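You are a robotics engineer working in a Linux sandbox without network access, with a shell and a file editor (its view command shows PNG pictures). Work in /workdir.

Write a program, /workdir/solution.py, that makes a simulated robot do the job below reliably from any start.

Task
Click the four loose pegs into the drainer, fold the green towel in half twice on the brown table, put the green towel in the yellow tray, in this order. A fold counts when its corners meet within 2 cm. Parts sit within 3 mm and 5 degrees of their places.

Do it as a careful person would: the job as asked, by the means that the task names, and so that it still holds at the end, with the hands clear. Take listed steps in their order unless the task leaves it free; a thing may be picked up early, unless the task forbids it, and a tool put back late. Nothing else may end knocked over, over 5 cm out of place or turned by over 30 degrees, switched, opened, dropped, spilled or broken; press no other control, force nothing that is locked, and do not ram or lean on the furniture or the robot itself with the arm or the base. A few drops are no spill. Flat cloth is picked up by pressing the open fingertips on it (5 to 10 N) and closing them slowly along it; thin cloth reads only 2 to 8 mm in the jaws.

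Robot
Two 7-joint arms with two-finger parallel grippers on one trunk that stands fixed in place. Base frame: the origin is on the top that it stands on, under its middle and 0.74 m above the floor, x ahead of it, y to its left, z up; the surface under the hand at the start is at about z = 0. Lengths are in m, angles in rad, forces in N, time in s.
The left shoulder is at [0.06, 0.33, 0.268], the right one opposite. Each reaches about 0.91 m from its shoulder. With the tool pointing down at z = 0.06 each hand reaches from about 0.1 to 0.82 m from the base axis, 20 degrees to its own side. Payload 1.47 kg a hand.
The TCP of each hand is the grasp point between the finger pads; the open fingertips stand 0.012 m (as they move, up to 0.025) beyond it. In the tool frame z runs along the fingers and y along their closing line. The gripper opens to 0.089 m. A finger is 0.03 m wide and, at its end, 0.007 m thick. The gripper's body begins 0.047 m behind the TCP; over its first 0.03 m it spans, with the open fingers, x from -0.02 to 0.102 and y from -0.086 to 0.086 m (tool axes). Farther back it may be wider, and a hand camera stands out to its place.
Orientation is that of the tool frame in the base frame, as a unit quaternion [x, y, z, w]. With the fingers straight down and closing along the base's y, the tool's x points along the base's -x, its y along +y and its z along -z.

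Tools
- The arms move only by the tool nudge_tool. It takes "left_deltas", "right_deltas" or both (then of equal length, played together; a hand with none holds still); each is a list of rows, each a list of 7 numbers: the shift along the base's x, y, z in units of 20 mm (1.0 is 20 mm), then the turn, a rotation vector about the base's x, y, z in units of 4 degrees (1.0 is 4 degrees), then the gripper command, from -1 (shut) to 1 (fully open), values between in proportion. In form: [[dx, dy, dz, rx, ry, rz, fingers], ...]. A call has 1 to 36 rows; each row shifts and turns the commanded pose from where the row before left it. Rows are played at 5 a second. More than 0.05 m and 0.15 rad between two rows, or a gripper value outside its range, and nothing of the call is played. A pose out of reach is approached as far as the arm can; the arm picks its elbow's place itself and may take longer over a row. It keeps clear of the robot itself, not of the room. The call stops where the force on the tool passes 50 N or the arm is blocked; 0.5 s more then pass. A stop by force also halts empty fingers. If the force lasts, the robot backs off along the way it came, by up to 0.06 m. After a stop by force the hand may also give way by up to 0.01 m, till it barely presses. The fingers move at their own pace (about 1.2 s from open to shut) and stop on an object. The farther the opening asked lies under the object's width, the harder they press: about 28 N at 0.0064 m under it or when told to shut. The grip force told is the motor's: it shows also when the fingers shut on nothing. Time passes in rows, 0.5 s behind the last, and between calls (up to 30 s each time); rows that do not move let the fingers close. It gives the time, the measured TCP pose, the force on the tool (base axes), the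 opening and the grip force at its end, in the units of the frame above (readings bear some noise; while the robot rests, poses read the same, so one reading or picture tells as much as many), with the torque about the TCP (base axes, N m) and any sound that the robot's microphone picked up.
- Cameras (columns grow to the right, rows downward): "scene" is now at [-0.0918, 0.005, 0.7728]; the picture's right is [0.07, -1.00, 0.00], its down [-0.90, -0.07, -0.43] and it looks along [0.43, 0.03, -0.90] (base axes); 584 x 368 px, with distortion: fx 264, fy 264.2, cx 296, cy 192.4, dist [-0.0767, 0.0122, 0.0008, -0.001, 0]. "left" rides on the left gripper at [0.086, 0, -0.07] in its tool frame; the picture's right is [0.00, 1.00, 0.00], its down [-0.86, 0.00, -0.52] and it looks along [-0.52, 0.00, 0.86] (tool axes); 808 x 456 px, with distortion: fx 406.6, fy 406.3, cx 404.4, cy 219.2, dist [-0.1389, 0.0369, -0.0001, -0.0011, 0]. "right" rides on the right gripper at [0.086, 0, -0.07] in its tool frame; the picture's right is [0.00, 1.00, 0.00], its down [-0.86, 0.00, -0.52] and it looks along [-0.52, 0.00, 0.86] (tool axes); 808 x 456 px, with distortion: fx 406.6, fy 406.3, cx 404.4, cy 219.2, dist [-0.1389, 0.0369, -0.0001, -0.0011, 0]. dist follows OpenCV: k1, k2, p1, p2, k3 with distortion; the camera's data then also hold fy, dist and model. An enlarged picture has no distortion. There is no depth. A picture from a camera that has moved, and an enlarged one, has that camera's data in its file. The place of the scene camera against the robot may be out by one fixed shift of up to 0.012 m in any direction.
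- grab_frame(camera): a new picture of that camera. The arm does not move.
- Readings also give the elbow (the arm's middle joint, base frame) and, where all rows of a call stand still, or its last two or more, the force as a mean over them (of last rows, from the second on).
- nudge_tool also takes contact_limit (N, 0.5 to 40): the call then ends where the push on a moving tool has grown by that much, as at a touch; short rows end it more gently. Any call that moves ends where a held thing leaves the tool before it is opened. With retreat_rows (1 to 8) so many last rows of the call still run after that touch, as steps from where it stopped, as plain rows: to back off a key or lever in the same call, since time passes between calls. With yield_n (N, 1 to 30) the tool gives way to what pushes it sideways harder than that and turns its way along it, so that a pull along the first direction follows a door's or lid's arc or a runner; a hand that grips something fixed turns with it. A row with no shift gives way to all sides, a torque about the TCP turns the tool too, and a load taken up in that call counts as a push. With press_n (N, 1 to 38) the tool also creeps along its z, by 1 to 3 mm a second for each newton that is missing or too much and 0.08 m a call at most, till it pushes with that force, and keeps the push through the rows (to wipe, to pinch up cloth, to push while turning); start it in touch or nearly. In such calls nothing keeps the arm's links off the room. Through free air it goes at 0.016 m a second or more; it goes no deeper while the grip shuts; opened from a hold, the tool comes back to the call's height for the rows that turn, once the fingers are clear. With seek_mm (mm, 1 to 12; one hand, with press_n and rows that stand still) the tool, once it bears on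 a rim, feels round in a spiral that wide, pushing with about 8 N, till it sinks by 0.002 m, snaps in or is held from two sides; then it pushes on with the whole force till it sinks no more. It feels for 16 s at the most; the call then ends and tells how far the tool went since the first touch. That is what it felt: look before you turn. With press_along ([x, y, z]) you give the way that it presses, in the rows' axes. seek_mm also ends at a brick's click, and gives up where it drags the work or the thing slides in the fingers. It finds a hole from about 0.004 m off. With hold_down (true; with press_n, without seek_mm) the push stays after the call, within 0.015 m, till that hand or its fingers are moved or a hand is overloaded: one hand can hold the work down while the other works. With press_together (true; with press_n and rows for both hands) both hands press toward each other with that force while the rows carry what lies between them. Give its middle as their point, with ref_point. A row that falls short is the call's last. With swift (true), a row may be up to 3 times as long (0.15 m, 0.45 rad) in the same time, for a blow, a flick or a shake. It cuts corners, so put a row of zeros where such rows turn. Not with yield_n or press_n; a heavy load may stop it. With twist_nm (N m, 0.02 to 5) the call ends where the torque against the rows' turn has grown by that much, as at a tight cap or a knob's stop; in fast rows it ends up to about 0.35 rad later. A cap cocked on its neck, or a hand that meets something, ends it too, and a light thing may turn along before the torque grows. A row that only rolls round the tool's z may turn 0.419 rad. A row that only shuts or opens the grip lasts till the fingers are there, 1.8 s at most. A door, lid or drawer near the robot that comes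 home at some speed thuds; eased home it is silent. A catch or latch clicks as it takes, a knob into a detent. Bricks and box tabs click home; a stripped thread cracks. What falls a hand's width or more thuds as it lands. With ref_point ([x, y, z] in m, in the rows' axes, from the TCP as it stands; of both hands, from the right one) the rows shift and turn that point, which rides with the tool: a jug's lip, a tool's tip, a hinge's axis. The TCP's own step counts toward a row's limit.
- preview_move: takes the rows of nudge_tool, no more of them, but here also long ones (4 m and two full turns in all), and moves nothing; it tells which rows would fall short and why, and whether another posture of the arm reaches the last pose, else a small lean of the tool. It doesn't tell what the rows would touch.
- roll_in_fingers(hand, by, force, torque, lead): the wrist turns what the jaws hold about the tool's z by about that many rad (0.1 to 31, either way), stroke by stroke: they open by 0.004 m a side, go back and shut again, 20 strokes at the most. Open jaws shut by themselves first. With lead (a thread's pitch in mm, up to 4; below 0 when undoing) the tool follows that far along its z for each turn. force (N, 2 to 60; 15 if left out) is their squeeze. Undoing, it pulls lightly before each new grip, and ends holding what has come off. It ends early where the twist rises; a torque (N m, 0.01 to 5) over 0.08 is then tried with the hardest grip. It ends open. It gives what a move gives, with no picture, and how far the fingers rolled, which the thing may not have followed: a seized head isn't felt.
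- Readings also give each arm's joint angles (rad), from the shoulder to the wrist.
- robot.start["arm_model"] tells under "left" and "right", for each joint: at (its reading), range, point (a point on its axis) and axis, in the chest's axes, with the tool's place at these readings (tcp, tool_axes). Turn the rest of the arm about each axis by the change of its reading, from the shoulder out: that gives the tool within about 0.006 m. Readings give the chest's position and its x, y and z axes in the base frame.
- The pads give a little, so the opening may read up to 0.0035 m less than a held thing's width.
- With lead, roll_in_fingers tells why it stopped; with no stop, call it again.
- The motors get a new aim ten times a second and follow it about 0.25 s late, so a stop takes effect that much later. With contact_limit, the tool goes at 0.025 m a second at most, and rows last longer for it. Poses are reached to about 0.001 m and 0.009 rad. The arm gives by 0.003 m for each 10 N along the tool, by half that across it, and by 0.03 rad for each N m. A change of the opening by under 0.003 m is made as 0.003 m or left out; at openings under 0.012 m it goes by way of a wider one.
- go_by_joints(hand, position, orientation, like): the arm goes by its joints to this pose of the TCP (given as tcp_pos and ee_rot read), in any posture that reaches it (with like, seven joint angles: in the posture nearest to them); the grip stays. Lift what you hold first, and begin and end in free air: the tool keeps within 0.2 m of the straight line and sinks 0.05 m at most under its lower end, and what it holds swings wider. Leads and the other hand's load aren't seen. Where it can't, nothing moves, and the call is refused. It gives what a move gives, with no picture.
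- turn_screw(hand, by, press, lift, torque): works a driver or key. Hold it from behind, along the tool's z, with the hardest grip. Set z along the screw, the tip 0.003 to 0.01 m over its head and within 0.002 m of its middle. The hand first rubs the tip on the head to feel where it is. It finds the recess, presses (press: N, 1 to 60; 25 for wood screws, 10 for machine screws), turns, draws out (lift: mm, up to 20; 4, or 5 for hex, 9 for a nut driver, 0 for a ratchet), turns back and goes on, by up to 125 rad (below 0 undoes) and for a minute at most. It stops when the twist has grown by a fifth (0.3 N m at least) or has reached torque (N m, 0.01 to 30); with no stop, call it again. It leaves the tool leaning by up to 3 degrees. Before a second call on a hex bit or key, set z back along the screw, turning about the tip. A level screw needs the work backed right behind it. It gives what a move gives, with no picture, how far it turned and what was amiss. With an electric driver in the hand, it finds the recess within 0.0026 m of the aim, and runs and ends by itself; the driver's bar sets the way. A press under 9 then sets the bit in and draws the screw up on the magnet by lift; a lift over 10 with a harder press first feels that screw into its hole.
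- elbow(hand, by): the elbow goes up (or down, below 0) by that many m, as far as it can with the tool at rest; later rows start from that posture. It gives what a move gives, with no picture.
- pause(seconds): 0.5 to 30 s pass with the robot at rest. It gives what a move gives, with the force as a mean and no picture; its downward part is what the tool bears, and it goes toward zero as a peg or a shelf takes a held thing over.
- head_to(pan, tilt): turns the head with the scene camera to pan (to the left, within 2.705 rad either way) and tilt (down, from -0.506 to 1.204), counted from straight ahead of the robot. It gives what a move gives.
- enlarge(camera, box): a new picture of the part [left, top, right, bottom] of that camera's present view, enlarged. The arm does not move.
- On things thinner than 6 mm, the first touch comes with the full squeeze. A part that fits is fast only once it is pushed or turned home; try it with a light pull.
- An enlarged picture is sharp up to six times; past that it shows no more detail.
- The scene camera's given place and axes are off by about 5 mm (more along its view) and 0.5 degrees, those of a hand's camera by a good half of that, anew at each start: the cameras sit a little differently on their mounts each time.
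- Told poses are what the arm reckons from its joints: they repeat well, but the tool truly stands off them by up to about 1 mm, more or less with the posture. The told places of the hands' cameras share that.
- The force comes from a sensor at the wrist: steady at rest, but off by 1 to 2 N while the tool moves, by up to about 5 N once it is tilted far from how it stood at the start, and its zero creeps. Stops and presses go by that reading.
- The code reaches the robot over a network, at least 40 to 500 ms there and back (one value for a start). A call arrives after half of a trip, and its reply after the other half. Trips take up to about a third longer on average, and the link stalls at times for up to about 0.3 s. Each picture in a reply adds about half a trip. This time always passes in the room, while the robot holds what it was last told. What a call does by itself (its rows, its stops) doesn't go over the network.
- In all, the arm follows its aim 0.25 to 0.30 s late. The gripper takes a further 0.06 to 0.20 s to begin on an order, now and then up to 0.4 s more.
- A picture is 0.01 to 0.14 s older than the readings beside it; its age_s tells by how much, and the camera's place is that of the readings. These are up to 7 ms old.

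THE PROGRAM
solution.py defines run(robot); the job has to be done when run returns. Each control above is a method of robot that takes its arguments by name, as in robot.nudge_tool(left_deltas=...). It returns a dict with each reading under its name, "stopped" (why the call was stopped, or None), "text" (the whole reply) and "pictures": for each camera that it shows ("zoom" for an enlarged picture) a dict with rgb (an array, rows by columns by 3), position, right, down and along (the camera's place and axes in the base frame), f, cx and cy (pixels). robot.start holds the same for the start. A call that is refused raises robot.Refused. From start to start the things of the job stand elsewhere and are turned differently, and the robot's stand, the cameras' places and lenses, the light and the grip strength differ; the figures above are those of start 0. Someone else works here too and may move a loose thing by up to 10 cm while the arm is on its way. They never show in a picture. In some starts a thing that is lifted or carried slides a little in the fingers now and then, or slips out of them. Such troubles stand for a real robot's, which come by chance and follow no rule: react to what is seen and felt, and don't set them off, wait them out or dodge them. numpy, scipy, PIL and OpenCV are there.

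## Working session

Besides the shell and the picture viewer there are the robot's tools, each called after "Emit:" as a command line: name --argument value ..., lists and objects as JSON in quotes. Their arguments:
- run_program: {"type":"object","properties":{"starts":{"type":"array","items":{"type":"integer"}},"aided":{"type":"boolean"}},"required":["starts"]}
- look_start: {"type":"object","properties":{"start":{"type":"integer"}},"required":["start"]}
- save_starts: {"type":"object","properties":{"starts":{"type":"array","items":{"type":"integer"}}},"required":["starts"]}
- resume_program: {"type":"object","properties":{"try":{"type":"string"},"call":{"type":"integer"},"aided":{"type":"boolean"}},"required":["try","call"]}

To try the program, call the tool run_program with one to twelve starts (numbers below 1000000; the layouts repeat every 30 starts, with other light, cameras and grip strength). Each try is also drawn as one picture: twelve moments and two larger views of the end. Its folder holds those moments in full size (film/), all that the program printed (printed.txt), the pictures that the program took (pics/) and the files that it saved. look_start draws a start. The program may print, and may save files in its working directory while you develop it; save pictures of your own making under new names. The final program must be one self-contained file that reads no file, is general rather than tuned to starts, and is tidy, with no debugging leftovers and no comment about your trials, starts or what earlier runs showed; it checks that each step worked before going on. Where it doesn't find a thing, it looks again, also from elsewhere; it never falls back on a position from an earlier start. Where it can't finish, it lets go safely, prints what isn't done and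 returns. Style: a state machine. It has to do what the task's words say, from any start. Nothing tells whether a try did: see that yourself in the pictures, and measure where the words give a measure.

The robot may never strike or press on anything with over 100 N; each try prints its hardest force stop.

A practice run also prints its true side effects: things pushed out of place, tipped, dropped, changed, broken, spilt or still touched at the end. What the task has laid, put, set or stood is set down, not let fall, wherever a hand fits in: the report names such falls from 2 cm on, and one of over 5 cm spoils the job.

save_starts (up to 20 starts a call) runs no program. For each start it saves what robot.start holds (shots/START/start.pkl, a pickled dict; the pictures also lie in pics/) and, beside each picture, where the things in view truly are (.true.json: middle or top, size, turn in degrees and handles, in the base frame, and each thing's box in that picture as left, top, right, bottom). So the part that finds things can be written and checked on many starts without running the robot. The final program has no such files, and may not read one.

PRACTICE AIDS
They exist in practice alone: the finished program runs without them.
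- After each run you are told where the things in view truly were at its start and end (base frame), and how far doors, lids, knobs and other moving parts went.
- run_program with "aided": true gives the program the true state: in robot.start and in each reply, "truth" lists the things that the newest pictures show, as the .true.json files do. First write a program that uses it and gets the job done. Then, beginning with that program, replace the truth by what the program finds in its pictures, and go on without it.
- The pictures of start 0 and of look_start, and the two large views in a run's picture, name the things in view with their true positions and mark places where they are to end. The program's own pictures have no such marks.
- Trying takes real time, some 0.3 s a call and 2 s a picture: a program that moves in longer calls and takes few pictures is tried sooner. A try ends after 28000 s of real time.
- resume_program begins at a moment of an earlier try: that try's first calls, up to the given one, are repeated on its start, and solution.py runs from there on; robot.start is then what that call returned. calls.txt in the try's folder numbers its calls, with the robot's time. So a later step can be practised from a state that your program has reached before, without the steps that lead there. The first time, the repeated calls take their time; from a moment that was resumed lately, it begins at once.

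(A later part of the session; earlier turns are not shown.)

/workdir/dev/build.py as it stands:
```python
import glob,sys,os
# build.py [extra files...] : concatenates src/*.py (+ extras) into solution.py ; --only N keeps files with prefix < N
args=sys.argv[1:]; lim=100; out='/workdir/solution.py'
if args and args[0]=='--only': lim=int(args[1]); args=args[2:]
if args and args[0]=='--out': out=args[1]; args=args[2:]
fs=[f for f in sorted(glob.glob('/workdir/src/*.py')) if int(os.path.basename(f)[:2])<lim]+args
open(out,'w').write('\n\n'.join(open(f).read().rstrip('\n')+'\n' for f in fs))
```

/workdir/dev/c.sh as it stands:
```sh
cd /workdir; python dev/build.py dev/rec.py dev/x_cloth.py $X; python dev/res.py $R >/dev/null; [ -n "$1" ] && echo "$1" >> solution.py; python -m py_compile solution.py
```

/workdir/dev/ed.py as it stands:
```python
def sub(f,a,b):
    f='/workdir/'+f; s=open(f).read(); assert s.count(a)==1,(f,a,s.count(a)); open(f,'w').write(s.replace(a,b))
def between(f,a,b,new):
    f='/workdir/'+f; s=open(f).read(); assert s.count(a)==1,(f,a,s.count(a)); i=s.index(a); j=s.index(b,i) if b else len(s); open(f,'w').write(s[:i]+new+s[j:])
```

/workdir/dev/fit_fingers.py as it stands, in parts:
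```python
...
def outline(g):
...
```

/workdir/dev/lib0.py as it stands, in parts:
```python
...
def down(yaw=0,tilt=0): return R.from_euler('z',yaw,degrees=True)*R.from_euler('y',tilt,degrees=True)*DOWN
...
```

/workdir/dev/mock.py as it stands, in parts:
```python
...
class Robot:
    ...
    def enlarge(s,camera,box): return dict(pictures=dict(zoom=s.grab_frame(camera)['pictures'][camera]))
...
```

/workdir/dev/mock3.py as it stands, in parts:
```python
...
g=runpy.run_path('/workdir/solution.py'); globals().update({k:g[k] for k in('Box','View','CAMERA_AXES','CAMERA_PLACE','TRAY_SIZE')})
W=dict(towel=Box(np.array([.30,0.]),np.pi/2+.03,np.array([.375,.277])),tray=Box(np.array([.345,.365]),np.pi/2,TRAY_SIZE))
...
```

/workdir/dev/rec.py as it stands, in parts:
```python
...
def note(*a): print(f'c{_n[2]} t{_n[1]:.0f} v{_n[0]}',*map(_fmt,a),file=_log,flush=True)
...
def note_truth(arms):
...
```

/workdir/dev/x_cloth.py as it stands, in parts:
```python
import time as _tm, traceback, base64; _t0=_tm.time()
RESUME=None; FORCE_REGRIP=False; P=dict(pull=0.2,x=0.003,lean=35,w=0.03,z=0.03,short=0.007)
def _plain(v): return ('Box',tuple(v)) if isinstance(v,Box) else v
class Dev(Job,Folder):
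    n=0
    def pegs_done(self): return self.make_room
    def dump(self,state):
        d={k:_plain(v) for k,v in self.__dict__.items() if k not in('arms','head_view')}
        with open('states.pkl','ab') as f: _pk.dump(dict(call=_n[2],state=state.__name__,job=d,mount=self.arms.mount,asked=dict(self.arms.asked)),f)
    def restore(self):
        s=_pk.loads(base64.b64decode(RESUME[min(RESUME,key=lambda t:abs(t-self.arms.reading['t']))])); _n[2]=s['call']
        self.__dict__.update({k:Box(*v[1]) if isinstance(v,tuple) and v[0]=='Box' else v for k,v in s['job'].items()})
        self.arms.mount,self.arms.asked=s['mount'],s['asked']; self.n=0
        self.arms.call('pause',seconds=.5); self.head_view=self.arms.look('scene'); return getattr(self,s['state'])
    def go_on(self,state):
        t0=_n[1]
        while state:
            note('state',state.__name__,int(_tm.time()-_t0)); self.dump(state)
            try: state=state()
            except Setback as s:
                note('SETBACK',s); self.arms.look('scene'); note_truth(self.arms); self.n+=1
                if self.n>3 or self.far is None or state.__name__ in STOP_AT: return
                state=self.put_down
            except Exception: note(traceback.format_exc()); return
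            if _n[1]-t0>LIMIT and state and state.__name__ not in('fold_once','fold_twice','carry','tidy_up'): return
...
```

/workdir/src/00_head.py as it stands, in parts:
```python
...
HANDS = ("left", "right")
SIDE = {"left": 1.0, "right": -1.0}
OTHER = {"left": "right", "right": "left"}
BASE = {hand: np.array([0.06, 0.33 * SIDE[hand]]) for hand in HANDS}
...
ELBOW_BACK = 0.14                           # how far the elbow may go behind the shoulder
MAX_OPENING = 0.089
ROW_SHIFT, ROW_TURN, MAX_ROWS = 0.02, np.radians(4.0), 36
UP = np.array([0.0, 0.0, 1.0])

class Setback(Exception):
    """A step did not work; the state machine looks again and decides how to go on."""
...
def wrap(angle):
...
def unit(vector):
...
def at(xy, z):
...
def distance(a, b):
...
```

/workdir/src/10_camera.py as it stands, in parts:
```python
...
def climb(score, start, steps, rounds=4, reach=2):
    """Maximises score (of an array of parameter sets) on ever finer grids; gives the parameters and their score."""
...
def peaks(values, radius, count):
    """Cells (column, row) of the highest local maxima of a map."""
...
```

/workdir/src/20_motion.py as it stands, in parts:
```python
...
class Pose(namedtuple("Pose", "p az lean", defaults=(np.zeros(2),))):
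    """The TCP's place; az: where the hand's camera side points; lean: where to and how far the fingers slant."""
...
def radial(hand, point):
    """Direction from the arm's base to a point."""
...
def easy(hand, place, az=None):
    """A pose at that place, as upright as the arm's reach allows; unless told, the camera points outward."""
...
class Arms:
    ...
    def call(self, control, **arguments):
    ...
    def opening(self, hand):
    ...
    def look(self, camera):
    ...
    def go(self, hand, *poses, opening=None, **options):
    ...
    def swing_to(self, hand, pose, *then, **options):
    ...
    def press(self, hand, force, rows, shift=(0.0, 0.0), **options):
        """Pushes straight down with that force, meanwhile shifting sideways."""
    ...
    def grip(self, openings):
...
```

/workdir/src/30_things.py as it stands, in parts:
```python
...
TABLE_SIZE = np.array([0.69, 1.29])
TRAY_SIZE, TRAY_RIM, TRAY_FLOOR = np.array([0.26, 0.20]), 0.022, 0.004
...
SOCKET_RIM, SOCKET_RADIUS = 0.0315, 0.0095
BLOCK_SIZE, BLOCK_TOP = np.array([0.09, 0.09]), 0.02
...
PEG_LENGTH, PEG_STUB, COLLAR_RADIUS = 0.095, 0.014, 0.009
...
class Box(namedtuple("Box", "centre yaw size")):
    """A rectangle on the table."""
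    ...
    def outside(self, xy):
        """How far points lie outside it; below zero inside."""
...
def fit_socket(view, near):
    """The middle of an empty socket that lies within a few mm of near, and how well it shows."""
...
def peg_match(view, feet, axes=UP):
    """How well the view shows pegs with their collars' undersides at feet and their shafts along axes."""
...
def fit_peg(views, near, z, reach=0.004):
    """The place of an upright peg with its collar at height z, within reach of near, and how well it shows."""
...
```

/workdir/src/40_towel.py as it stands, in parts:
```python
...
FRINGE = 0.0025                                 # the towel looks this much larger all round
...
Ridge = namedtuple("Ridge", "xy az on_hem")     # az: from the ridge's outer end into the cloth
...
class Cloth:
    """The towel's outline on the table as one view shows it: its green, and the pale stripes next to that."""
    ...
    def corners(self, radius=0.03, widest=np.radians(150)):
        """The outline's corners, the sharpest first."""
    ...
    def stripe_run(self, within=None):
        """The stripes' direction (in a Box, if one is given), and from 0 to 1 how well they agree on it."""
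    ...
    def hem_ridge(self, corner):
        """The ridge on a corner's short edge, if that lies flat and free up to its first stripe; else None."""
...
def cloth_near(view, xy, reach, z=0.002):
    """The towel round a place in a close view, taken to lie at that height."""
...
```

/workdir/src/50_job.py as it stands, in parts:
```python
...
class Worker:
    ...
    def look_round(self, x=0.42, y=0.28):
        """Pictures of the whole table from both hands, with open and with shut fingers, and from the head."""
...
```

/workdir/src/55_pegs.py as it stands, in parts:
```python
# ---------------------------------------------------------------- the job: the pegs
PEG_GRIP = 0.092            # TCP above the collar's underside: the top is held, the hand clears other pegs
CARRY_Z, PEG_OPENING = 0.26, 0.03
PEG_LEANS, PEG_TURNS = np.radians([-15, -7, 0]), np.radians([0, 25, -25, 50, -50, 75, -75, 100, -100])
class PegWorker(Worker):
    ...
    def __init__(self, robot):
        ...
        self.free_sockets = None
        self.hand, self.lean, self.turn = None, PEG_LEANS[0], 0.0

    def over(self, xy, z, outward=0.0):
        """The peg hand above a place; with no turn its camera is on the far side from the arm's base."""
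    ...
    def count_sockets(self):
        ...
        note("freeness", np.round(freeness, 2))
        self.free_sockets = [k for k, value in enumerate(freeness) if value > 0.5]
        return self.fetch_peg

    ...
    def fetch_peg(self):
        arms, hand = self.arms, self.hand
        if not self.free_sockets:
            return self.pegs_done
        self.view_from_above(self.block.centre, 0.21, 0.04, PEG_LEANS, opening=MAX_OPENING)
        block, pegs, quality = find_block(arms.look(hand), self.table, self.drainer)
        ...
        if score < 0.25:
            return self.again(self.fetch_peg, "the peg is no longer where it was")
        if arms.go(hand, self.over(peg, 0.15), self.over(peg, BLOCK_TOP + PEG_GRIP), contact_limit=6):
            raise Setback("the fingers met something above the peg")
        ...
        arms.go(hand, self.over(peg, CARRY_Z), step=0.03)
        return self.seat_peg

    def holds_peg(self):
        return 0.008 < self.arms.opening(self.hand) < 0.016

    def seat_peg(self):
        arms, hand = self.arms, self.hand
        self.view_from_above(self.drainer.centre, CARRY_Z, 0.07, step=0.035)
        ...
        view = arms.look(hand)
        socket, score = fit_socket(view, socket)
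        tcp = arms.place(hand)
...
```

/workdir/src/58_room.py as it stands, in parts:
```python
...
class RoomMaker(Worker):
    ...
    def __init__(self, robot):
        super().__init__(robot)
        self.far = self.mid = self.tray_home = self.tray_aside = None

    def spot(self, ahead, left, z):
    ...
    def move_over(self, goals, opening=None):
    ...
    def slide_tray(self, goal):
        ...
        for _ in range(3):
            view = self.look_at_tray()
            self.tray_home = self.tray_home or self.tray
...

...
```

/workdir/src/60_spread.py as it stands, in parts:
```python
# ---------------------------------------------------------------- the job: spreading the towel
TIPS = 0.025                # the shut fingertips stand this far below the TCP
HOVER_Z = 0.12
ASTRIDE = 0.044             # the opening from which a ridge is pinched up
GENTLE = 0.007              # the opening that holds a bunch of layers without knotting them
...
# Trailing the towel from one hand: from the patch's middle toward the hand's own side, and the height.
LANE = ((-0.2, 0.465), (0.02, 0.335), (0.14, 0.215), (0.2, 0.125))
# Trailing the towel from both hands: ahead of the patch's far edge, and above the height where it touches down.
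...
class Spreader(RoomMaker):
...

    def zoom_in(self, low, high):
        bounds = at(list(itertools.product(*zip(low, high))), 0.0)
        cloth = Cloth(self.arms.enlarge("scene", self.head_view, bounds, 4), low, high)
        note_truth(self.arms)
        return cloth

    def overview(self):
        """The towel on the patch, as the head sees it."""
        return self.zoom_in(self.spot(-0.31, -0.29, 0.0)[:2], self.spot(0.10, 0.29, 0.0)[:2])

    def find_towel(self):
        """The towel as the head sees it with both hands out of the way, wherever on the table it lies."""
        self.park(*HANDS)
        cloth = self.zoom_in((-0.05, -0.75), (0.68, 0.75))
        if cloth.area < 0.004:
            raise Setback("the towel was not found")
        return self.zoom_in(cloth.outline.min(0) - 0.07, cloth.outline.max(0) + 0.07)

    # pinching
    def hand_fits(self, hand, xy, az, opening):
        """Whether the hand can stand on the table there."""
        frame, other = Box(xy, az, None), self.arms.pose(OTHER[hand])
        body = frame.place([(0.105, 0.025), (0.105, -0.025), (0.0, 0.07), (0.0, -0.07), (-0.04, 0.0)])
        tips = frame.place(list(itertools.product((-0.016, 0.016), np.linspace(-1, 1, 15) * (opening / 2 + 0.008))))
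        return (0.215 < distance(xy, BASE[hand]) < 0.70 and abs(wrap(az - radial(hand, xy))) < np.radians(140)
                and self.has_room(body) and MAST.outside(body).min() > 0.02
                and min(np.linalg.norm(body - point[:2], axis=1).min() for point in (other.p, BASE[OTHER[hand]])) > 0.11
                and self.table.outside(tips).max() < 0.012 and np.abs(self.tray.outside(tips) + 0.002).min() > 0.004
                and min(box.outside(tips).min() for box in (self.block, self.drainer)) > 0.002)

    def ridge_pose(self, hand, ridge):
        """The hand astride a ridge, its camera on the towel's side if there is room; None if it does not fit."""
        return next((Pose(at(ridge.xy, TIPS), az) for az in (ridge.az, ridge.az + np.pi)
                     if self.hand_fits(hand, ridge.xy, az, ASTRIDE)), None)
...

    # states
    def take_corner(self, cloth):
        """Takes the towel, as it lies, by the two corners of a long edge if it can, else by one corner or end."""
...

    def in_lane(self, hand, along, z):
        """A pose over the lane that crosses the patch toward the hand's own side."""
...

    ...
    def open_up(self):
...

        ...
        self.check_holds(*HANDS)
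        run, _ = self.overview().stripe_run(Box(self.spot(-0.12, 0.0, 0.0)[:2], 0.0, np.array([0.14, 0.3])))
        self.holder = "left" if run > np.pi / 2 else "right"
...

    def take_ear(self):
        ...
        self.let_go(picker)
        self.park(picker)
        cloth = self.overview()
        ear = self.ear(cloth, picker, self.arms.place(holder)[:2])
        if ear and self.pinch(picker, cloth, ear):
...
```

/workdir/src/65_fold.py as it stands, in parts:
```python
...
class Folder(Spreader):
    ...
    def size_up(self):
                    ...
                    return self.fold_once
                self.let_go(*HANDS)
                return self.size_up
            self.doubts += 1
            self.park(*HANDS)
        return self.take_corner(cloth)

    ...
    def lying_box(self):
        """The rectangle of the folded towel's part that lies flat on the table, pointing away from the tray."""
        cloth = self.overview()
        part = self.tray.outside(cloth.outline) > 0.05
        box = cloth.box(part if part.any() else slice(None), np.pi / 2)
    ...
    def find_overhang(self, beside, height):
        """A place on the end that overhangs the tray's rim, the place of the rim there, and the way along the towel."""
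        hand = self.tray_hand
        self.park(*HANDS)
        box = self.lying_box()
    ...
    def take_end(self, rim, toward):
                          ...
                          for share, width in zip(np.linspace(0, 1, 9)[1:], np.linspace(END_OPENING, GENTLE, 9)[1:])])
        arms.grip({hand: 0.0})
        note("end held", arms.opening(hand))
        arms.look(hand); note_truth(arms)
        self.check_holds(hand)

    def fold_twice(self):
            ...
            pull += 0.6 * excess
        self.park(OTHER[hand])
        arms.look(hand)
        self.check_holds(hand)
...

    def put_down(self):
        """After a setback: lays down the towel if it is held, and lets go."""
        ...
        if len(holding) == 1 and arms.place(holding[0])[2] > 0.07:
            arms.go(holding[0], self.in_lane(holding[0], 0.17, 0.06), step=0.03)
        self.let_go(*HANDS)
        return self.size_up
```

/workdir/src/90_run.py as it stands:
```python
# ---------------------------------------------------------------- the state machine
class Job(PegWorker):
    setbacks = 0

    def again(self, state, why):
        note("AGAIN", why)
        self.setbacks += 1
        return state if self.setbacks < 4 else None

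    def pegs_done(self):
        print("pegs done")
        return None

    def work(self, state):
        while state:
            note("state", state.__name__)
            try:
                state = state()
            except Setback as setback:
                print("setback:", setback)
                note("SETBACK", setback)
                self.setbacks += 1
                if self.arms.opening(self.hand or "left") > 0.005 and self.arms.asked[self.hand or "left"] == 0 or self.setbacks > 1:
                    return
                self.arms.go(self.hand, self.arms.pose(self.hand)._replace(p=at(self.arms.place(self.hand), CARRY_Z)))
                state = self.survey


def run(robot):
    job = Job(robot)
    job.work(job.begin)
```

View /workdir/view/a.png

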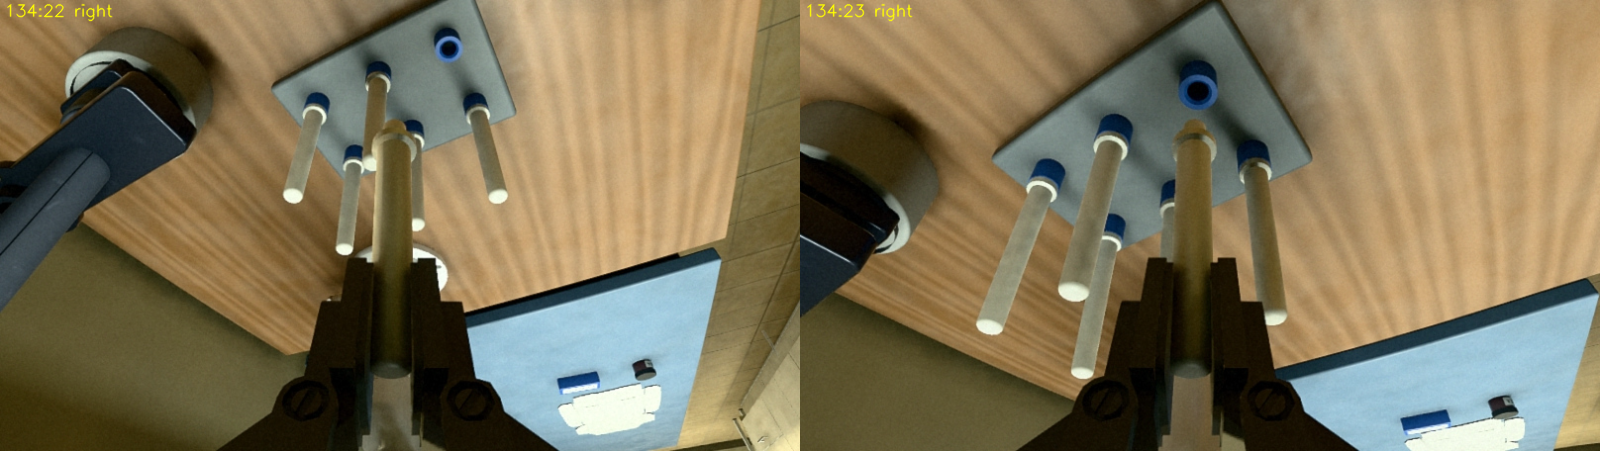

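```bash
cd /workdir; python - <<'E'
import sys; sys.path.insert(0,'dev')
from ed import *
# ---- pegs
f='src/55_pegs.py'
sub(f,"""        self.hand, self.lean, self.turn = None, PEG_LEANS[0], 0.0
""","""        self.hand, self.lean, self.turn = "left", PEG_LEANS[0], 0.0
        self.peg_from = None        # where the held peg stood
        self.socket = None          # where it is to go
        self.seated = None          # the TCP's height when it is home
""")
sub(f,"""        self.free_sockets = [k for k, value in enumerate(freeness) if value > 0.5]
""","""        free = sorted(np.argsort(freeness)[-PEG_COUNT:])
        if min(freeness[k] for k in free) < 0.4:
            raise Setback("the drainer's free sockets were not all seen")
        self.free_sockets = free
""")
sub(f,"PEG_GRIP = 0.092 ","PEG_COUNT = 4\nPEG_GRIP = 0.092 ")
sub(f,"""        if not self.free_sockets:
            return self.pegs_done
""","")
sub(f,"""            return self.again(self.fetch_peg, "the peg is no longer where it was")
""","""            raise Setback("the peg is no longer where it was")
""")
sub(f,"""        arms.grip({hand: 0.0})
        if not self.holds_peg():""","""        arms.grip({hand: 0.0})
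        self.peg_from = peg
        if not self.holds_peg():""")
sub(f,"        return self.seat_peg\n","        return self.aim_peg\n")
sub(f,"return 0.008 < self.arms.opening(self.hand) < 0.016","return self.arms.asked[self.hand] == 0 and 0.008 < self.arms.opening(self.hand) < 0.016")
sub(f,"    def seat_peg(self):\n","    def aim_peg(self):\n        \"\"\"Takes the peg over the next free socket, and sees where that is and how far the peg hangs down.\"\"\"\n")
between(f,"        socket, score = fit_socket(view, socket)",None,'''        self.socket, score = fit_socket(view, socket)
        tcp = arms.place(hand)
        (hang,), _ = climb(lambda hangs: peg_match(view, tcp - hangs * UP), (PEG_GRIP + 0.01,), (0.001,), 3, 15)
        self.seated = SOCKET_RIM + hang
        note("socket", self.socket, score, "held", hang, np.degrees(self.turn))
        if score < 0.25:
            raise Setback("the socket is no longer where it was")
        return self.seat_peg

    def seat_peg(self):
        """Feels the peg into the socket and pushes until it clicks."""
        arms, hand = self.arms, self.hand
        arms.heard = ""
        arms.go(hand, self.over(self.socket, 0.16), self.over(self.socket, self.seated), contact_limit=4)
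        arms.press(hand, 8, 5)
        note("first", arms.place(hand) - at(self.socket, self.seated), arms.heard)
        if arms.place(hand)[2] > self.seated + PEG_STUB - 0.002:
            arms.press(hand, 10, 4, seek_mm=6)
            self.socket = arms.place(hand)[:2]
            note("seek", arms.place(hand) - at(self.socket, self.seated), arms.heard, arms.reading["text"][-300:])
            if arms.place(hand)[2] > self.seated + PEG_STUB - 0.002:
                raise Setback("the peg did not enter its socket")
        shifted = np.zeros(2)
        for force in (17, 23):
            if "snap" not in arms.heard:
                drift = self.socket - arms.place(hand)[:2]
                arms.press(hand, force, 7, drift)
                shifted += drift
                note("press", force, arms.place(hand) - at(self.socket, self.seated), arms.heard)
        arms.press(hand, 1.5, 5, -shifted)
        arms.grip({hand: PEG_OPENING})
        arms.go(hand, arms.shifted(hand, 0.09 * UP), step=0.03)
        return self.next_peg if "snap" in arms.heard and not P.get('deaf') else self.press_peg

    def press_peg(self):
        """No click was heard: pushes on the peg's top with shut fingers, and feels whether it is down."""
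        arms, hand, top = self.arms, self.hand, SOCKET_RIM + PEG_LENGTH + TIPS
        self.socket, score = fit_peg([arms.look(hand)], self.socket, SOCKET_RIM)
        if score < 0.2:
            raise Setback("the peg does not stand in its socket")
        arms.grip({hand: 0.0})
        self.lean = 0.0
        arms.go(hand, self.over(self.socket, top + 0.03), self.over(self.socket, top + 0.012), step=0.02)
        arms.go(hand, self.over(self.socket, top - 0.004), contact_limit=4)
        arms.press(hand, 26, 8)
        arms.press(hand, 3, 5)
        proud = arms.place(hand)[2] - top
        note("proud", proud, arms.heard)
        arms.go(hand, arms.shifted(hand, 0.06 * UP), step=0.03)
        if abs(proud) > 0.003 and "snap" not in arms.heard:
            raise Setback("the peg did not click")
        return self.next_peg

    def next_peg(self):
        self.free_sockets.pop(0)
        return self.fetch_peg if self.free_sockets else self.pegs_done

    def clear_peg_hand(self):
        """After a setback: lifts the hand clear, with its peg unless that already stands in a socket."""
        arms, hand = self.arms, self.hand
        place = arms.place(hand)
        inserted = self.holds_peg() and self.drainer.outside(place) < 0 and place[2] < self.seated + PEG_STUB - 0.004
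        if inserted or not self.holds_peg():
            arms.grip({hand: PEG_OPENING})
        if place[2] < CARRY_Z - 0.02:
            arms.go(hand, arms.shifted(hand, (CARRY_Z - 0.02 - place[2]) * UP), step=0.02, slack=0.03)
        return self.press_peg if inserted else self.aim_peg if self.holds_peg() else self.survey

    def put_peg_back(self):
        arms, hand = self.arms, self.hand
        way = self.choose_attitude(lambda: [self.over(self.peg_from, z) for z in (CARRY_Z, 0.15, BLOCK_TOP + PEG_GRIP)])
        arms.swing_to(hand, *way[:2], step=0.03)
        arms.go(hand, way[2], contact_limit=4)
        arms.grip({hand: PEG_OPENING})
        arms.go(hand, way[0], step=0.03)
''')
sub(f,"self.seated = None          #","self.seated = 0.0           #")
sub('src/60_spread.py',"TIPS = 0.025                # the shut fingertips stand this far below the TCP\n","")
sub('src/00_head.py',"MAX_OPENING = 0.089\n","MAX_OPENING = 0.089\nTIPS = 0.025                                # the shut fingertips stand this far beyond the TCP\n")

# ---- spreading
f='src/60_spread.py'
sub(f,"LANE = ((-0.2, 0.465), (0.02, 0.335), (0.14, 0.215), (0.2, 0.125))","LANE = ((-0.21, 0.46), (0.06, 0.33), (0.245, 0.19))")
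between(f,"    def zoom_in(self, low, high):","    # pinching",'''    def zoom_in(self, low, high):
        """The towel within these bounds, as the head sees it."""
        bounds = at(list(itertools.product(*zip(low, high))), 0.0)
        cloth = Cloth(self.arms.enlarge("scene", self.head_view, bounds, 4), low, high)
        note_truth(self.arms)
        return cloth

    def from_above(self, hand, middle=None):
        """The towel round a place, or on the patch, as an empty hand sees it from high above."""
        middle = self.spot(-0.11, 0.0, 0.0)[:2] if middle is None else middle
        place = np.array([np.clip(middle[0] + 0.12, 0.3, 0.48), middle[1] + 0.07 * SIDE[hand], 0.4])
        self.move_over({hand: Pose(place - at(0.2 * easy(hand, place).lean, 0.0), 0.0)})
        front = self.table.centre[0] + TABLE_SIZE[0] / 2
        cloth = Cloth(self.arms.look(hand), middle - (0.3, 0.36), (min(middle[0] + 0.26, front + 0.02), middle[1] + 0.36))
        note_truth(self.arms)
        return cloth

    def find_towel(self):
        """The towel wherever on the table it lies: found by the head or by looking round, then seen from above."""
        self.park(*HANDS)
        cloth = self.zoom_in(*WORKTOP)
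        if cloth.area < 0.004:
            cloth = max((Cloth(view, *WORKTOP, 0.003) for view in self.look_round()), key=lambda seen: seen.area)
            self.park(*HANDS)
        if cloth.area >= 0.004:
            middle = (cloth.outline.min(0) + cloth.outline.max(0)) / 2
            cloth = self.from_above("left" if middle[1] > 0 else "right", middle)
            self.park(*HANDS)
        if cloth.area < 0.004:
            raise Setback("the towel was not found")
        return cloth

''')
sub(f,"HOVER_Z = 0.12\n","WORKTOP = ((-0.05, -0.75), (0.66, 0.75))\nHOVER_Z = 0.12\n")
between(f,"    # states\n","    def in_lane",'''    def second_corner(self, cloth, picker, ridge):
        """Another free corner on the picker's side of a ridge, not on the same short edge; or None."""
        for corner in cloth.corners():
            other = cloth.hem_ridge(corner)
            if (other and SIDE[picker] * (other.xy[1] - ridge.xy[1]) > 0.05 and abs(wrap(other.az - ridge.az)) > 1
                    and SIDE[picker] * (other.xy[1] - self.mid) > HANDS_APART - 0.22 - 0.04
                    and self.ridge_pose(picker, other)):
                return corner
        return None

    # states
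    def take_corner(self, cloth):
        """Takes the towel, as it lies, by two free corners if it can, else by one corner, an end or its middle."""
        arms, choices = self.arms, []
        for corner, hand in itertools.product(cloth.corners(), HANDS):
            ridge = cloth.ridge(corner)
            if self.ridge_pose(hand, ridge):
                ear = self.ear(cloth, OTHER[hand], ridge.xy) if ridge.on_hem else None
                second = ear or (self.second_corner(cloth, OTHER[hand], ridge) if ridge.on_hem else None)
                merit = (3 + 8 * (corner.tip[0] - self.far) + bool(ear) + 1.5 * bool(second) if ridge.on_hem
                         else 4 * distance(corner.tip, cloth.outline.mean(0)))
                choices.append((merit - 0.15 * corner.angle + 3 * SIDE[hand] * self.mid - 0.3 * distance(corner.tip, BASE[hand]),
                                hand, corner, second, bool(ear)))
        for _, hand, corner, second, long_edge in sorted(choices, key=lambda choice: -choice[0])[:4]:
            if not self.pinch(hand, cloth, corner):
                continue
            if not (second and self.on_hem[hand]):
                return self.take_tail
            aside = HANDS_APART - SIDE[hand] * (arms.place(hand)[1] - second.tip[1])
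            note("second", second.tip, long_edge, aside)
            if aside > 0:
                arms.go(hand, arms.shifted(hand, aside * np.array([-0.4, SIDE[hand], 0.0])), step=0.02, slack=0.02)
            if not self.pinch(OTHER[hand], cloth, second):
                return self.take_tail
            if long_edge:
                self.on_hem = dict.fromkeys(HANDS, False)
            return self.open_up
        return self.take_middle(cloth)

    def take_middle(self, cloth):
        depth = cv2.distanceTransform(cloth.mask, cv2.DIST_L2, 3)
        for xy, hand in itertools.product(cloth.grid.place(peaks(depth, 10, 6)), HANDS):
            pose = self.ridge_pose(hand, Ridge(xy, radial(hand, xy), False))
            if pose:
                self.move_over({hand: pose})
                if self.nip({hand: pose}, ASTRIDE + 0.016, gently=True):
                    self.holder, self.facing[hand], self.on_hem[hand] = hand, True, False
                    return self.take_tail
                self.let_go(hand)
                self.park(hand)
        raise Setback("the towel could not be pinched")

''')
sub(f,"SIDE[picker] * (other.xy[1] - self.mid) > HANDS_APART - 0.22 - 0.04","SIDE[picker] * (corner.tip[1] - self.mid) > HANDS_APART - PATCH[1] / 2")
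sub(f,"ASTRIDE = 0.044 ","HANDS_APART = 0.235         # the room that one hand needs beside the other\nASTRIDE = 0.044 ")
sub(f,"        cloth = self.overview()\n        ends =","        cloth = self.from_above(picker)\n        ends =")
sub(f,"        run, _ = self.overview().stripe_run(","        cloth = self.zoom_in(self.spot(-0.31, -0.29, 0.0)[:2], self.spot(0.1, 0.29, 0.0)[:2])\n        run, _ = cloth.stripe_run(")
sub(f,"        self.park(picker)\n        cloth = self.overview()\n","        cloth = self.from_above(picker)\n")

# ---- folding
f='src/65_fold.py'
sub(f,"        cloth = self.overview()\n        part =","        cloth = self.from_above(self.tray_hand, self.spot(-0.11, 0.1 * SIDE[self.tray_hand], 0.0)[:2])\n        part =")
sub(f,"        self.park(*HANDS)\n        box = self.lying_box()","        self.park(OTHER[hand])\n        box = self.lying_box()")
between(f,"        arms.look(hand); note_truth(arms)\n        self.park(hand)\n        self.look_down","    def put_down",'''        return self.check_towel

    def check_towel(self):
        """Looks whether the towel lies in the tray, and has the size that two good folds give."""
        hand = self.tray_hand
        view = self.look_at_tray()
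        cloth = cloth_near(view, self.tray.centre, 0.24, TRAY_FLOOR + 0.005)
        box = cloth.box(slice(None), self.tray.yaw)
        note("packet", tuple(box), cloth.area, self.tray.outside(cloth.outline).max()); note_truth(self.arms)
        if cloth.area < 0.015 or self.tray.outside(cloth.outline).max() > 0.005:
            raise Setback("the towel does not lie in the tray")
        if (np.abs(box.size - 2 * FRINGE - TOWEL / 2) > 0.02).any():
            raise Setback("the towel in the tray is not neatly folded")
        return self.towel_done

''')
sub(f,"        hand = self.tray_hand\n        view = self.look_at_tray()","        view = self.look_at_tray()")
open('src/90_run.py','w').write('''# ---------------------------------------------------------------- the state machine
TIME_LIMIT, SETBACK_LIMIT = 2400.0, 14


class Job(PegWorker, Folder):
    """Each state is a method that does one step, checks it and returns the next state."""

    def __init__(self, robot):
        super().__init__(robot)
        self.undone = ["the pegs are not all clicked into the drainer", "the towel does not lie folded twice in the tray"]
        self.recovery = self.begin      # the state that follows a setback
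        self.setbacks = 0

    def count_sockets(self):
        self.recovery = self.clear_peg_hand
        return super().count_sockets()

    def pegs_done(self):
        self.undone.pop(0)
        self.recovery = self.put_down
        return self.make_room

    def towel_done(self):
        self.undone.pop(0)
        self.recovery, self.setbacks = self.tidy_up, SETBACK_LIMIT - 2
        return self.tidy_up

    def tidy_up(self):
        """Slides the tray back to where it stood, a little short of the arm's base, and takes the hands away."""
        self.move_over({}, None)
        if self.tray_home:
            home = self.tray_home
            self.slide_tray(home._replace(centre=home.centre + 0.01 * unit(home.centre - BASE[self.tray_hand])))
        self.park(*HANDS)
        return None

    def give_up(self):
        """Sets down what is held and clears away as far as that can be done."""
        for step in (self.put_peg_back if self.holds_peg() else None, self.put_down if self.far else None, self.tidy_up):
            try:
                step and step()
            except Setback as setback:
                print("while clearing away:", setback)

    def work(self, state):
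        start = self.arms.reading["t"]
        while state:
            self.trace(state)
            try:
                state = state()
            except Setback as setback:
                print("setback:", setback)
                note("SETBACK", setback)
                self.setbacks += 1
                state = self.recovery
            late = state == self.size_up and self.arms.reading["t"] > start + TIME_LIMIT
            if late or self.setbacks > SETBACK_LIMIT:
                state = self.give_up()
        print("not done: " + "; ".join(self.undone) if self.undone else "done")


def run(robot):
    job = Job(robot)
    job.work(job.begin)
''')
sub('src/90_run.py',"        self.move_over({}, None)\n","")
sub('src/65_fold.py',"        self.let_go(*HANDS)\n        return self.size_up\n\n" if False else "        self.let_go(*HANDS)\n        return self.size_up\n" if False else "arms.go(holding[0], self.in_lane(holding[0], 0.17, 0.06), step=0.03)\n        self.let_go(*HANDS)\n        return self.size_up","arms.go(holding[0], self.in_lane(holding[0], 0.17, 0.06), step=0.03)\n        self.let_go(*HANDS)\n        return self.size_up if self.tray_aside else self.make_room")
E
sed -n '/^def peaks/,/^$/p;/^class Grid/,/^def /p' src/10_camera.py; cat dev/mock3.py dev/mock.py
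```

```text
class Grid:
    """A map of part of the table: columns run along x, rows along y."""

    def __init__(self, low, high, step):
        self.low, self.step = np.array(low, float), step
        counts = np.ceil((np.array(high) - self.low) / step).astype(int) + 1
        self.xy = self.low + step * np.stack(np.meshgrid(np.arange(counts[0]), np.arange(counts[1])), -1)
        self.shape = self.xy.shape[:2]

    def level(self, z):
        return np.concatenate([self.xy, np.full(self.shape + (1,), z)], -1)

    def cell(self, xy):
        return (np.asarray(xy, float) - self.low) / self.step

    def place(self, cell):
        return self.low + self.step * np.asarray(cell, float)


def climb(score, start, steps, rounds=4, reach=2):
def peaks(values, radius, count):
    """Cells (column, row) of the highest local maxima of a map."""
    rows, columns = np.nonzero((values == ndimage.maximum_filter(values, 2 * radius + 1)) & (values > 0))
    return np.stack([columns, rows], 1)[np.argsort(-values[rows, columns])[:count]]
# dry run with a drawn flat towel / strip / packet: catches plain bugs in the fold states
import sys,os,pickle,runpy,numpy as np,cv2
src=open('/workdir/dev/mock.py').read().split('runpy.run_path')[0]; sys.argv=sys.argv[:1]+['25']; exec(src)
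SV=surveys()[min(surveys())] if SV is None else SV
g=runpy.run_path('/workdir/solution.py'); globals().update({k:g[k] for k in('Box','View','CAMERA_AXES','CAMERA_PLACE','TRAY_SIZE')})
W=dict(towel=Box(np.array([.30,0.]),np.pi/2+.03,np.array([.375,.277])),tray=Box(np.array([.345,.365]),np.pi/2,TRAY_SIZE))
def render(p):
    v=View(p); px=np.stack(np.meshgrid(np.arange(v.size[0]),np.arange(v.size[1])),-1); im=np.zeros(v.rgb.shape,np.uint8)+np.uint8((170,125,85))
    im[W['tray'].outside(v.on_level(px,.022))<0]=(215,195,50); xy=v.on_level(px,.002); t=W['towel']; m=t.outside(xy)<0; im[m]=(50,130,80)
    im[m&(((t.local(xy)[...,1]+t.size[1]/2-.0025)%.068)<.010)]=(200,205,195); return dict(p,rgb=im)
class R2(Robot):
    def grab_frame(s,camera):
        p=dict(Robot.grab_frame(s,camera)['pictures'][camera])
        if camera!='scene':
            r=R.from_quat(s.r[camera+'_ee_rot']); p['position']=s.r[camera+'_tcp_pos']+r.apply(CAMERA_PLACE); p['right'],p['down'],p['along']=r.apply(CAMERA_AXES)
        return dict(pictures={camera:render(p)})
j=g['Dev'](R2()); j.table=Box(np.array([.115,0.]),0.,g['TABLE_SIZE']); j.tray=W['tray']; j.drainer=Box(np.array([.175,-.3]),0.,g['PLATE_SIZE']); j.block=Box(np.array([.38,-.35]),0.,g['BLOCK_SIZE']); j.head_view=j.arms.look('scene')
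st=j.make_room
for k in range(8):
    print(st.__name__)
    if st.__name__=='fold_twice': W['towel']=Box(np.array([.35,.058]),np.pi/2,np.array([.375,.141]))
    if st.__name__=='carry': W['towel']=Box(np.array([.35,-.03]),np.pi/2,np.array([.19,.141]))
    st=st()
    if st is None: break
W['towel']=Box(np.array([.30,0.]),np.pi/2+.45,np.array([.375,.277]))
for st in (j.size_up,j.take_tail,j.open_up,j.take_ear,j.put_down):
    try: print(st.__name__,st().__name__)
    except g['Setback'] as e: print(st.__name__,e)
print(open('log.txt').read()[-4500:])
# dry run of solution.py on a kinematic mock that replays stored pictures: catches plain bugs
import sys,os,pickle,runpy,numpy as np
from scipy.spatial.transform import Rotation as R
sys.path.insert(0,'/workdir/dev'); from sv import *
os.makedirs('/tmp/mock',exist_ok=True); os.chdir('/tmp/mock')
if os.path.exists('views.pkl'): os.remove('views.pkl')
S=int(sys.argv[1]); SV=surveys().get(S)
class Robot:
    class Refused(Exception): pass
    def __init__(s): s.start=pickle.load(open(f'/workdir/shots/{S}/start.pkl','rb')); s.r={k:v for k,v in s.start.items() if k!='pictures'}; s.r.update(stopped=None,text='')
    def nudge_tool(s,**k):
        for h in('left','right'):
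            for row in k.get(h+'_deltas',[]):
                assert len(row)==7 and np.linalg.norm(row[:3])*.02<=.0501 and np.linalg.norm(row[3:6])*np.radians(4)<=.1501,row
                s.r[h+'_tcp_pos']=list(np.array(s.r[h+'_tcp_pos'])+np.array(row[:3])*.02); s.r[h+'_ee_rot']=list((R.from_rotvec(np.array(row[3:6])*np.radians(4))*R.from_quat(s.r[h+'_ee_rot'])).as_quat())
                s.r[h+'_gripper_width']=max((row[6]+1)/2*.089,.002)
        return dict(s.r)
    def go_by_joints(s,hand,position,orientation,like): s.r[hand+'_tcp_pos']=position; s.r[hand+'_ee_rot']=orientation; return dict(s.r)
    def head_to(s,**k): return dict(s.r)
    def elbow(s,**k): return dict(s.r)
    def pause(s,**k): return dict(s.r)
    def preview_move(s,**k): return dict(stopped=None,text='')
    def grab_frame(s,camera): return dict(pictures={camera:SV['scene'] if camera=='scene' else SV[camera+('_open' if s.r[camera+'_gripper_width']>.05 else '_shut')]})
    def enlarge(s,camera,box): return dict(pictures=dict(zoom=s.grab_frame(camera)['pictures'][camera]))
runpy.run_path('/workdir/solution.py')['run'](Robot()); print(open('log.txt').read()[-2500:])
```

```bash
cd /workdir; python - <<'E'
import sys; sys.path.insert(0,'dev')
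from ed import *
sub('src/65_fold.py',"return self.size_up if self.tray_aside else self.make_room","return self.make_room")
sub('src/58_room.py',"        self.far = self.mid = self.tray_home = self.tray_aside = None\n","        self.far, self.mid = 0.44, 0.0      # the middle of the patch's far edge\n        self.tray_home = self.tray_aside = None\n")
sub('src/55_pegs.py',"""        self.lean = 0.0
        arms.go(hand, self.over(self.socket, top + 0.03), self.over(self.socket, top + 0.012), step=0.02)
        arms.go(hand, self.over(self.socket, top - 0.004), contact_limit=4)
""","""        way = self.choose_attitude(lambda: [self.over(self.socket, top + rise, -TIPS * self.lean) for rise in (0.03, 0.012, -0.004)],
                                   PEG_LEANS[::-1])
        arms.go(hand, *way[:2], step=0.02)
        arms.go(hand, way[2], contact_limit=4)
""")
between('src/90_run.py',"        for step in (self.put_peg_back","    def work",'''        set_down = self.put_peg_back if len(self.undone) == 2 and self.holds_peg() else self.put_down
        for step in (set_down, self.tidy_up):
            try:
                step()
            except Setback as setback:
                print("while clearing away:", setback)

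''')
open('dev/x_cloth.py','w').write('''import time as _tm, traceback, base64; _t0=_tm.time()
RESUME=None; FORCE_REGRIP=False; P=dict(); TIME_LIMIT=640; STOP_AT=()
def _plain(v): return ('Box',tuple(v)) if isinstance(v,Box) else ('State',v.__name__) if callable(v) else v
class Dev(Job):
    def trace(self,state):
        note('state',state.__name__,int(_tm.time()-_t0))
        d={k:_plain(v) for k,v in self.__dict__.items() if k not in('arms','head_view')}
        with open('states.pkl','ab') as f: _pk.dump(dict(call=_n[2],state=state.__name__,job=d,mount=self.arms.mount,asked=dict(self.arms.asked)),f)
        if state.__name__ in('put_down','clear_peg_hand'): self.arms.look('scene'); note_truth(self.arms)
        if state.__name__=='next_peg': P['deaf']=False
        if state.__name__ in STOP_AT: raise SystemExit
    def restore(self):
        s=_pk.loads(base64.b64decode(RESUME[min(RESUME,key=lambda t:abs(t-self.arms.reading['t']))])); _n[2]=s['call']
        self.__dict__.update({k:Box(*v[1]) if isinstance(v,tuple) and v[0]=='Box' else getattr(self,v[1]) if isinstance(v,tuple) and v[0]=='State' else v for k,v in s['job'].items()})
        self.arms.mount,self.arms.asked=s['mount'],s['asked']
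        self.arms.call('pause',seconds=.5); self.head_view=self.arms.look('scene'); return getattr(self,s['state'])
DEAF=0.0
def run(robot):
    rng=np.random.default_rng(int(robot.start['pictures']['scene']['rgb'].sum()) if not RESUME else 0); P['deaf']=rng.random()<DEAF
    j=Dev(robot)
    try: j.work(j.restore() if RESUME else j.begin)
    except SystemExit: pass
    except Exception: note(traceback.format_exc())
''')
s=open('dev/mock3.py').read(); i=s.index("st=j.make_room")
open('dev/mock3.py','w').write(s[:i]+'''st=j.make_room; W['tray']=Box(np.array([.343,.36]),np.pi/2,TRAY_SIZE); j.tray=W['tray']
for k in range(9):
    print(st.__name__)
    if st.__name__=='fold_twice': W['towel']=Box(np.array([.335,.063]),np.pi/2,np.array([.375,.141]))
    if st.__name__=='carry': W['towel']=Box(np.array([.335,.158]),np.pi/2,np.array([.185,.141]))
    if st.__name__=='check_towel': W['towel']=Box(W['tray'].centre,np.pi/2,np.array([.185,.141]))
    try: st=st()
    except g['Setback'] as e: print(e); st={'fold_twice':j.carry,'carry':j.check_towel}.get(st.__name__)
    if st is None: break
W['towel']=Box(np.array([.30,0.]),np.pi/2+.45,np.array([.375,.277])); j.socket=j.peg_from=np.array([.2,-.3]); j.seated=.124; j.free_sockets=[1,2]; j.hand='right'
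def take_middle(): return j.take_middle(j.find_towel())
for st in (j.size_up,j.take_tail,j.open_up,j.take_ear,j.put_down,take_middle,j.give_up,j.seat_peg,j.press_peg,j.clear_peg_hand,j.put_peg_back,j.next_peg):
    try: print(st.__name__,getattr(st(),'__name__',None))
    except g['Setback'] as e: print(st.__name__,e)
print(open('log.txt').read()[-3800:])
''')
E
python dev/build.py dev/rec.py dev/x_cloth.py; python dev/mock3.py 2>&1 | cut -c1-150
```

```text
make_room
size_up
fold_once
fold_twice
the folded towel's end was not found
carry
check_towel
towel_done
tidy_up
size_up open_up
take_tail open_up
open_up size_up
take_ear size_up
put_down make_room
take_middle take_tail
give_up None
seat_peg press_peg
press_peg the peg does not stand in its socket
clear_peg_hand survey
put_peg_back None
next_peg fetch_peg
c1 t0 v1 plan 0.435 0.005 tray ([0.343,0.36] 1.571 [0.26,0.2]) -> [0.343,0.365]
c5 t0 v2 tray now [0.,-0.005] 0.004907
c10 t0 v4 edge ([0.4385,0.0042] 1.601 [0.3771,0.3767]) 0.105
c12 t0 v5 tray now [0.,-0.005] 0.004907
c15 t0 v6 end left [0.4303,0.1926] stripe 0.141 depth 0.276 inside 0.001239
c19 t0 v7 end right [0.4417,-0.1844] stripe 0.141 depth 0.276 inside 0.001177
c31 t0 v7 nipped (left right) (0.012 0.012 0.007 0.007 0.007 0.007) w (0.002 0.002) ([0.2949,0.1713,0.016] [0.3052,-0.1713,0.016])
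c32 t0 v7 elbow right 0.09382 [0.025,-0.2409,0.5501] [0.025,-0.2409,0.5501] [0.,0.,0.]
c38 t0 v8 elbow right 0.09382 [0.025,-0.2409,0.5501] [0.025,-0.2409,0.5501] [0.,0.,0.]
c43 t0 v9 elbow right 0.09471 [0.025,-0.2409,0.5501] [0.025,-0.2409,0.5501] [0.,0.,0.]
c51 t0 v9 elbow right 0.08481 [0.025,-0.2409,0.5501] [0.025,-0.2409,0.5501] [0.,0.,0.]
c55 t0 v9 elbow right 0.08292 [0.025,-0.2409,0.5501] [0.025,-0.2409,0.5501] [0.,0.,0.]
c58 t0 v10 box ([0.3347,0.0278] 1.571 [0.3045,0.1425])
c61 t0 v11 end left [0.3555,0.2448]
c61 t0 v11 overhang 0.0145
c66 t0 v12 end held 0.002
c71 t0 v14 end right [nan,nan]
c72 t0 v14 elbow right 0.08041 [0.025,-0.2409,0.5501] [0.025,-0.2409,0.5501] [0.,0.,0.]
c75 t0 v14 elbow right 0.08292 [0.025,-0.2409,0.5501] [0.025,-0.2409,0.5501] [0.,0.,0.]
c78 t0 v15 box ([0.3347,0.1223] 1.571 [0.1155,0.1425])
c81 t0 v16 end left [0.3375,0.2448]
c81 t0 v16 overhang 0.0145
c86 t0 v17 end held 0.002
c93 t0 v19 elbow right 0.08292 [0.025,-0.2409,0.5501] [0.025,-0.2409,0.5501] [0.,0.,0.]
c97 t0 v20 packet ([0.345,0.36] 1.571 [0.182,0.138]) 0.02517 -0.02856
c98 t0 v21 tray now [-0.0099,-0.0011] 0
c103 t0 v23 edge ([0.4213,0.0557] 1.965 [0.3816,0.1755]) 0.1041
c103 t0 v23 ear right [0.2567,-0.228] 0.3808 0.6338 0.4497 
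c103 t0 v23 ear left [0.3422,0.2295] 0.3808 0.6338 0.4562 
c103 t0 v23 ear left [0.0947,0.108] 0.3437 0.9976 0.009279 
c103 t0 v23 ear right [0.2567,-0.228] 0.3437 0.9976 0.003021 
c107 t0 v24 corner right ([0.2577,-0.229] 1.245 1.642) ([0.3005,-0.1902] 2.027 True) 
c117 t0 v24 nipped (right) (0.012 0.007 0.007) w (0.002) ([0.3005,-0.1902,0.016])
c117 t0 v24 second [0.0947,0.108] True -0.06319
c120 t0 v25 corner left ([0.0947,0.109] -0.3387 1.723) ([0.1515,0.1189] -1.129 True) 
c126 t0 v25 nipped (left) (0.012 0.007 0.007) w (0.002) ([0.1515,0.1189,0.016])
c127 t0 v25 elbow right 0.09462 [0.025,-0.2409,0.5501] [0.025,-0.2409,0.5501] [0.,0.,0.]
c132 t0 v25 elbow right 0.08292 [0.025,-0.2409,0.5501] [0.025,-0.2409,0.5501] [0.,0.,0.]
c134 t0 v25 elbow right 0.08292 [0.025,-0.2409,0.5501] [0.025,-0.2409,0.5501] [0.,0.,0.]
c141 t0 v27 corner right ([0.2575,-0.2285] 1.238 1.66) ([0.3009,-0.19] 2.032 True) 
c151 t0 v27 nipped (right) (0.012 0.007 0.007) w (0.002) ([0.3009,-0.19,0.016])
c152 t0 v27 elbow right 0.09462 [0.025,-0.2409,0.5501] [0.025,-0.2409,0.5501] [0.,0.,0.]
c155 t0 v27 elbow right 0.09377 [0.025,-0.2409,0.5501] [0.025,-0.2409,0.5501] [0.,0.,0.]
c157 t0 v27 stretch 0.42 (0.002 0.002) {left:True right:True} {left:False right:True}
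c158 t0 v27 elbow right 0.09573 [0.025,-0.2409,0.5501] [0.025,-0.2409,0.5501] [0.,0.,0.]
c161 t0 v27 elbow right 0.09524 [0.025,-0.2409,0.5501] [0.025,-0.2409,0.5501] [0.,0.,0.]
c165 t0 v28 tilt 25.67
c168 t0 v28 elbow right 0.09249 [0.025,-0.2409,0.5501] [0.025,-0.2409,0.5501] [0.,0.,0.]
c172 t0 v29 ear right [0.2575,-0.2275] 0.402 0.8266 0.3076 
c175 t0 v29 elbow right 0.09324 [0.025,-0.2409,0.5501] [0.025,-0.2409,0.5501] [0.,0.,0.]
c188 t0 v31 nipped (left) (0.012 0.007 0.007) w (0.002) ([0.3017,-0.003,0.016])
c190 t0 v31 elbow right 0.08292 [0.025,-0.2409,0.5501] [0.025,-0.2409,0.5501] [0.,0.,0.]
c194 t0 v32 tray now [-0.0099,-0.0011] -0.01
c197 t0 v32 first [0.,0.,0.] 
c198 t0 v32 press 17 [0.,0.,0.] 
c199 t0 v32 press 23 [0.,0.,0.] 
```

```bash
cd /workdir; python dev/build.py dev/rec.py dev/x_cloth.py; echo "DEAF=0.3" >> solution.py
```

```text
(no output)
```

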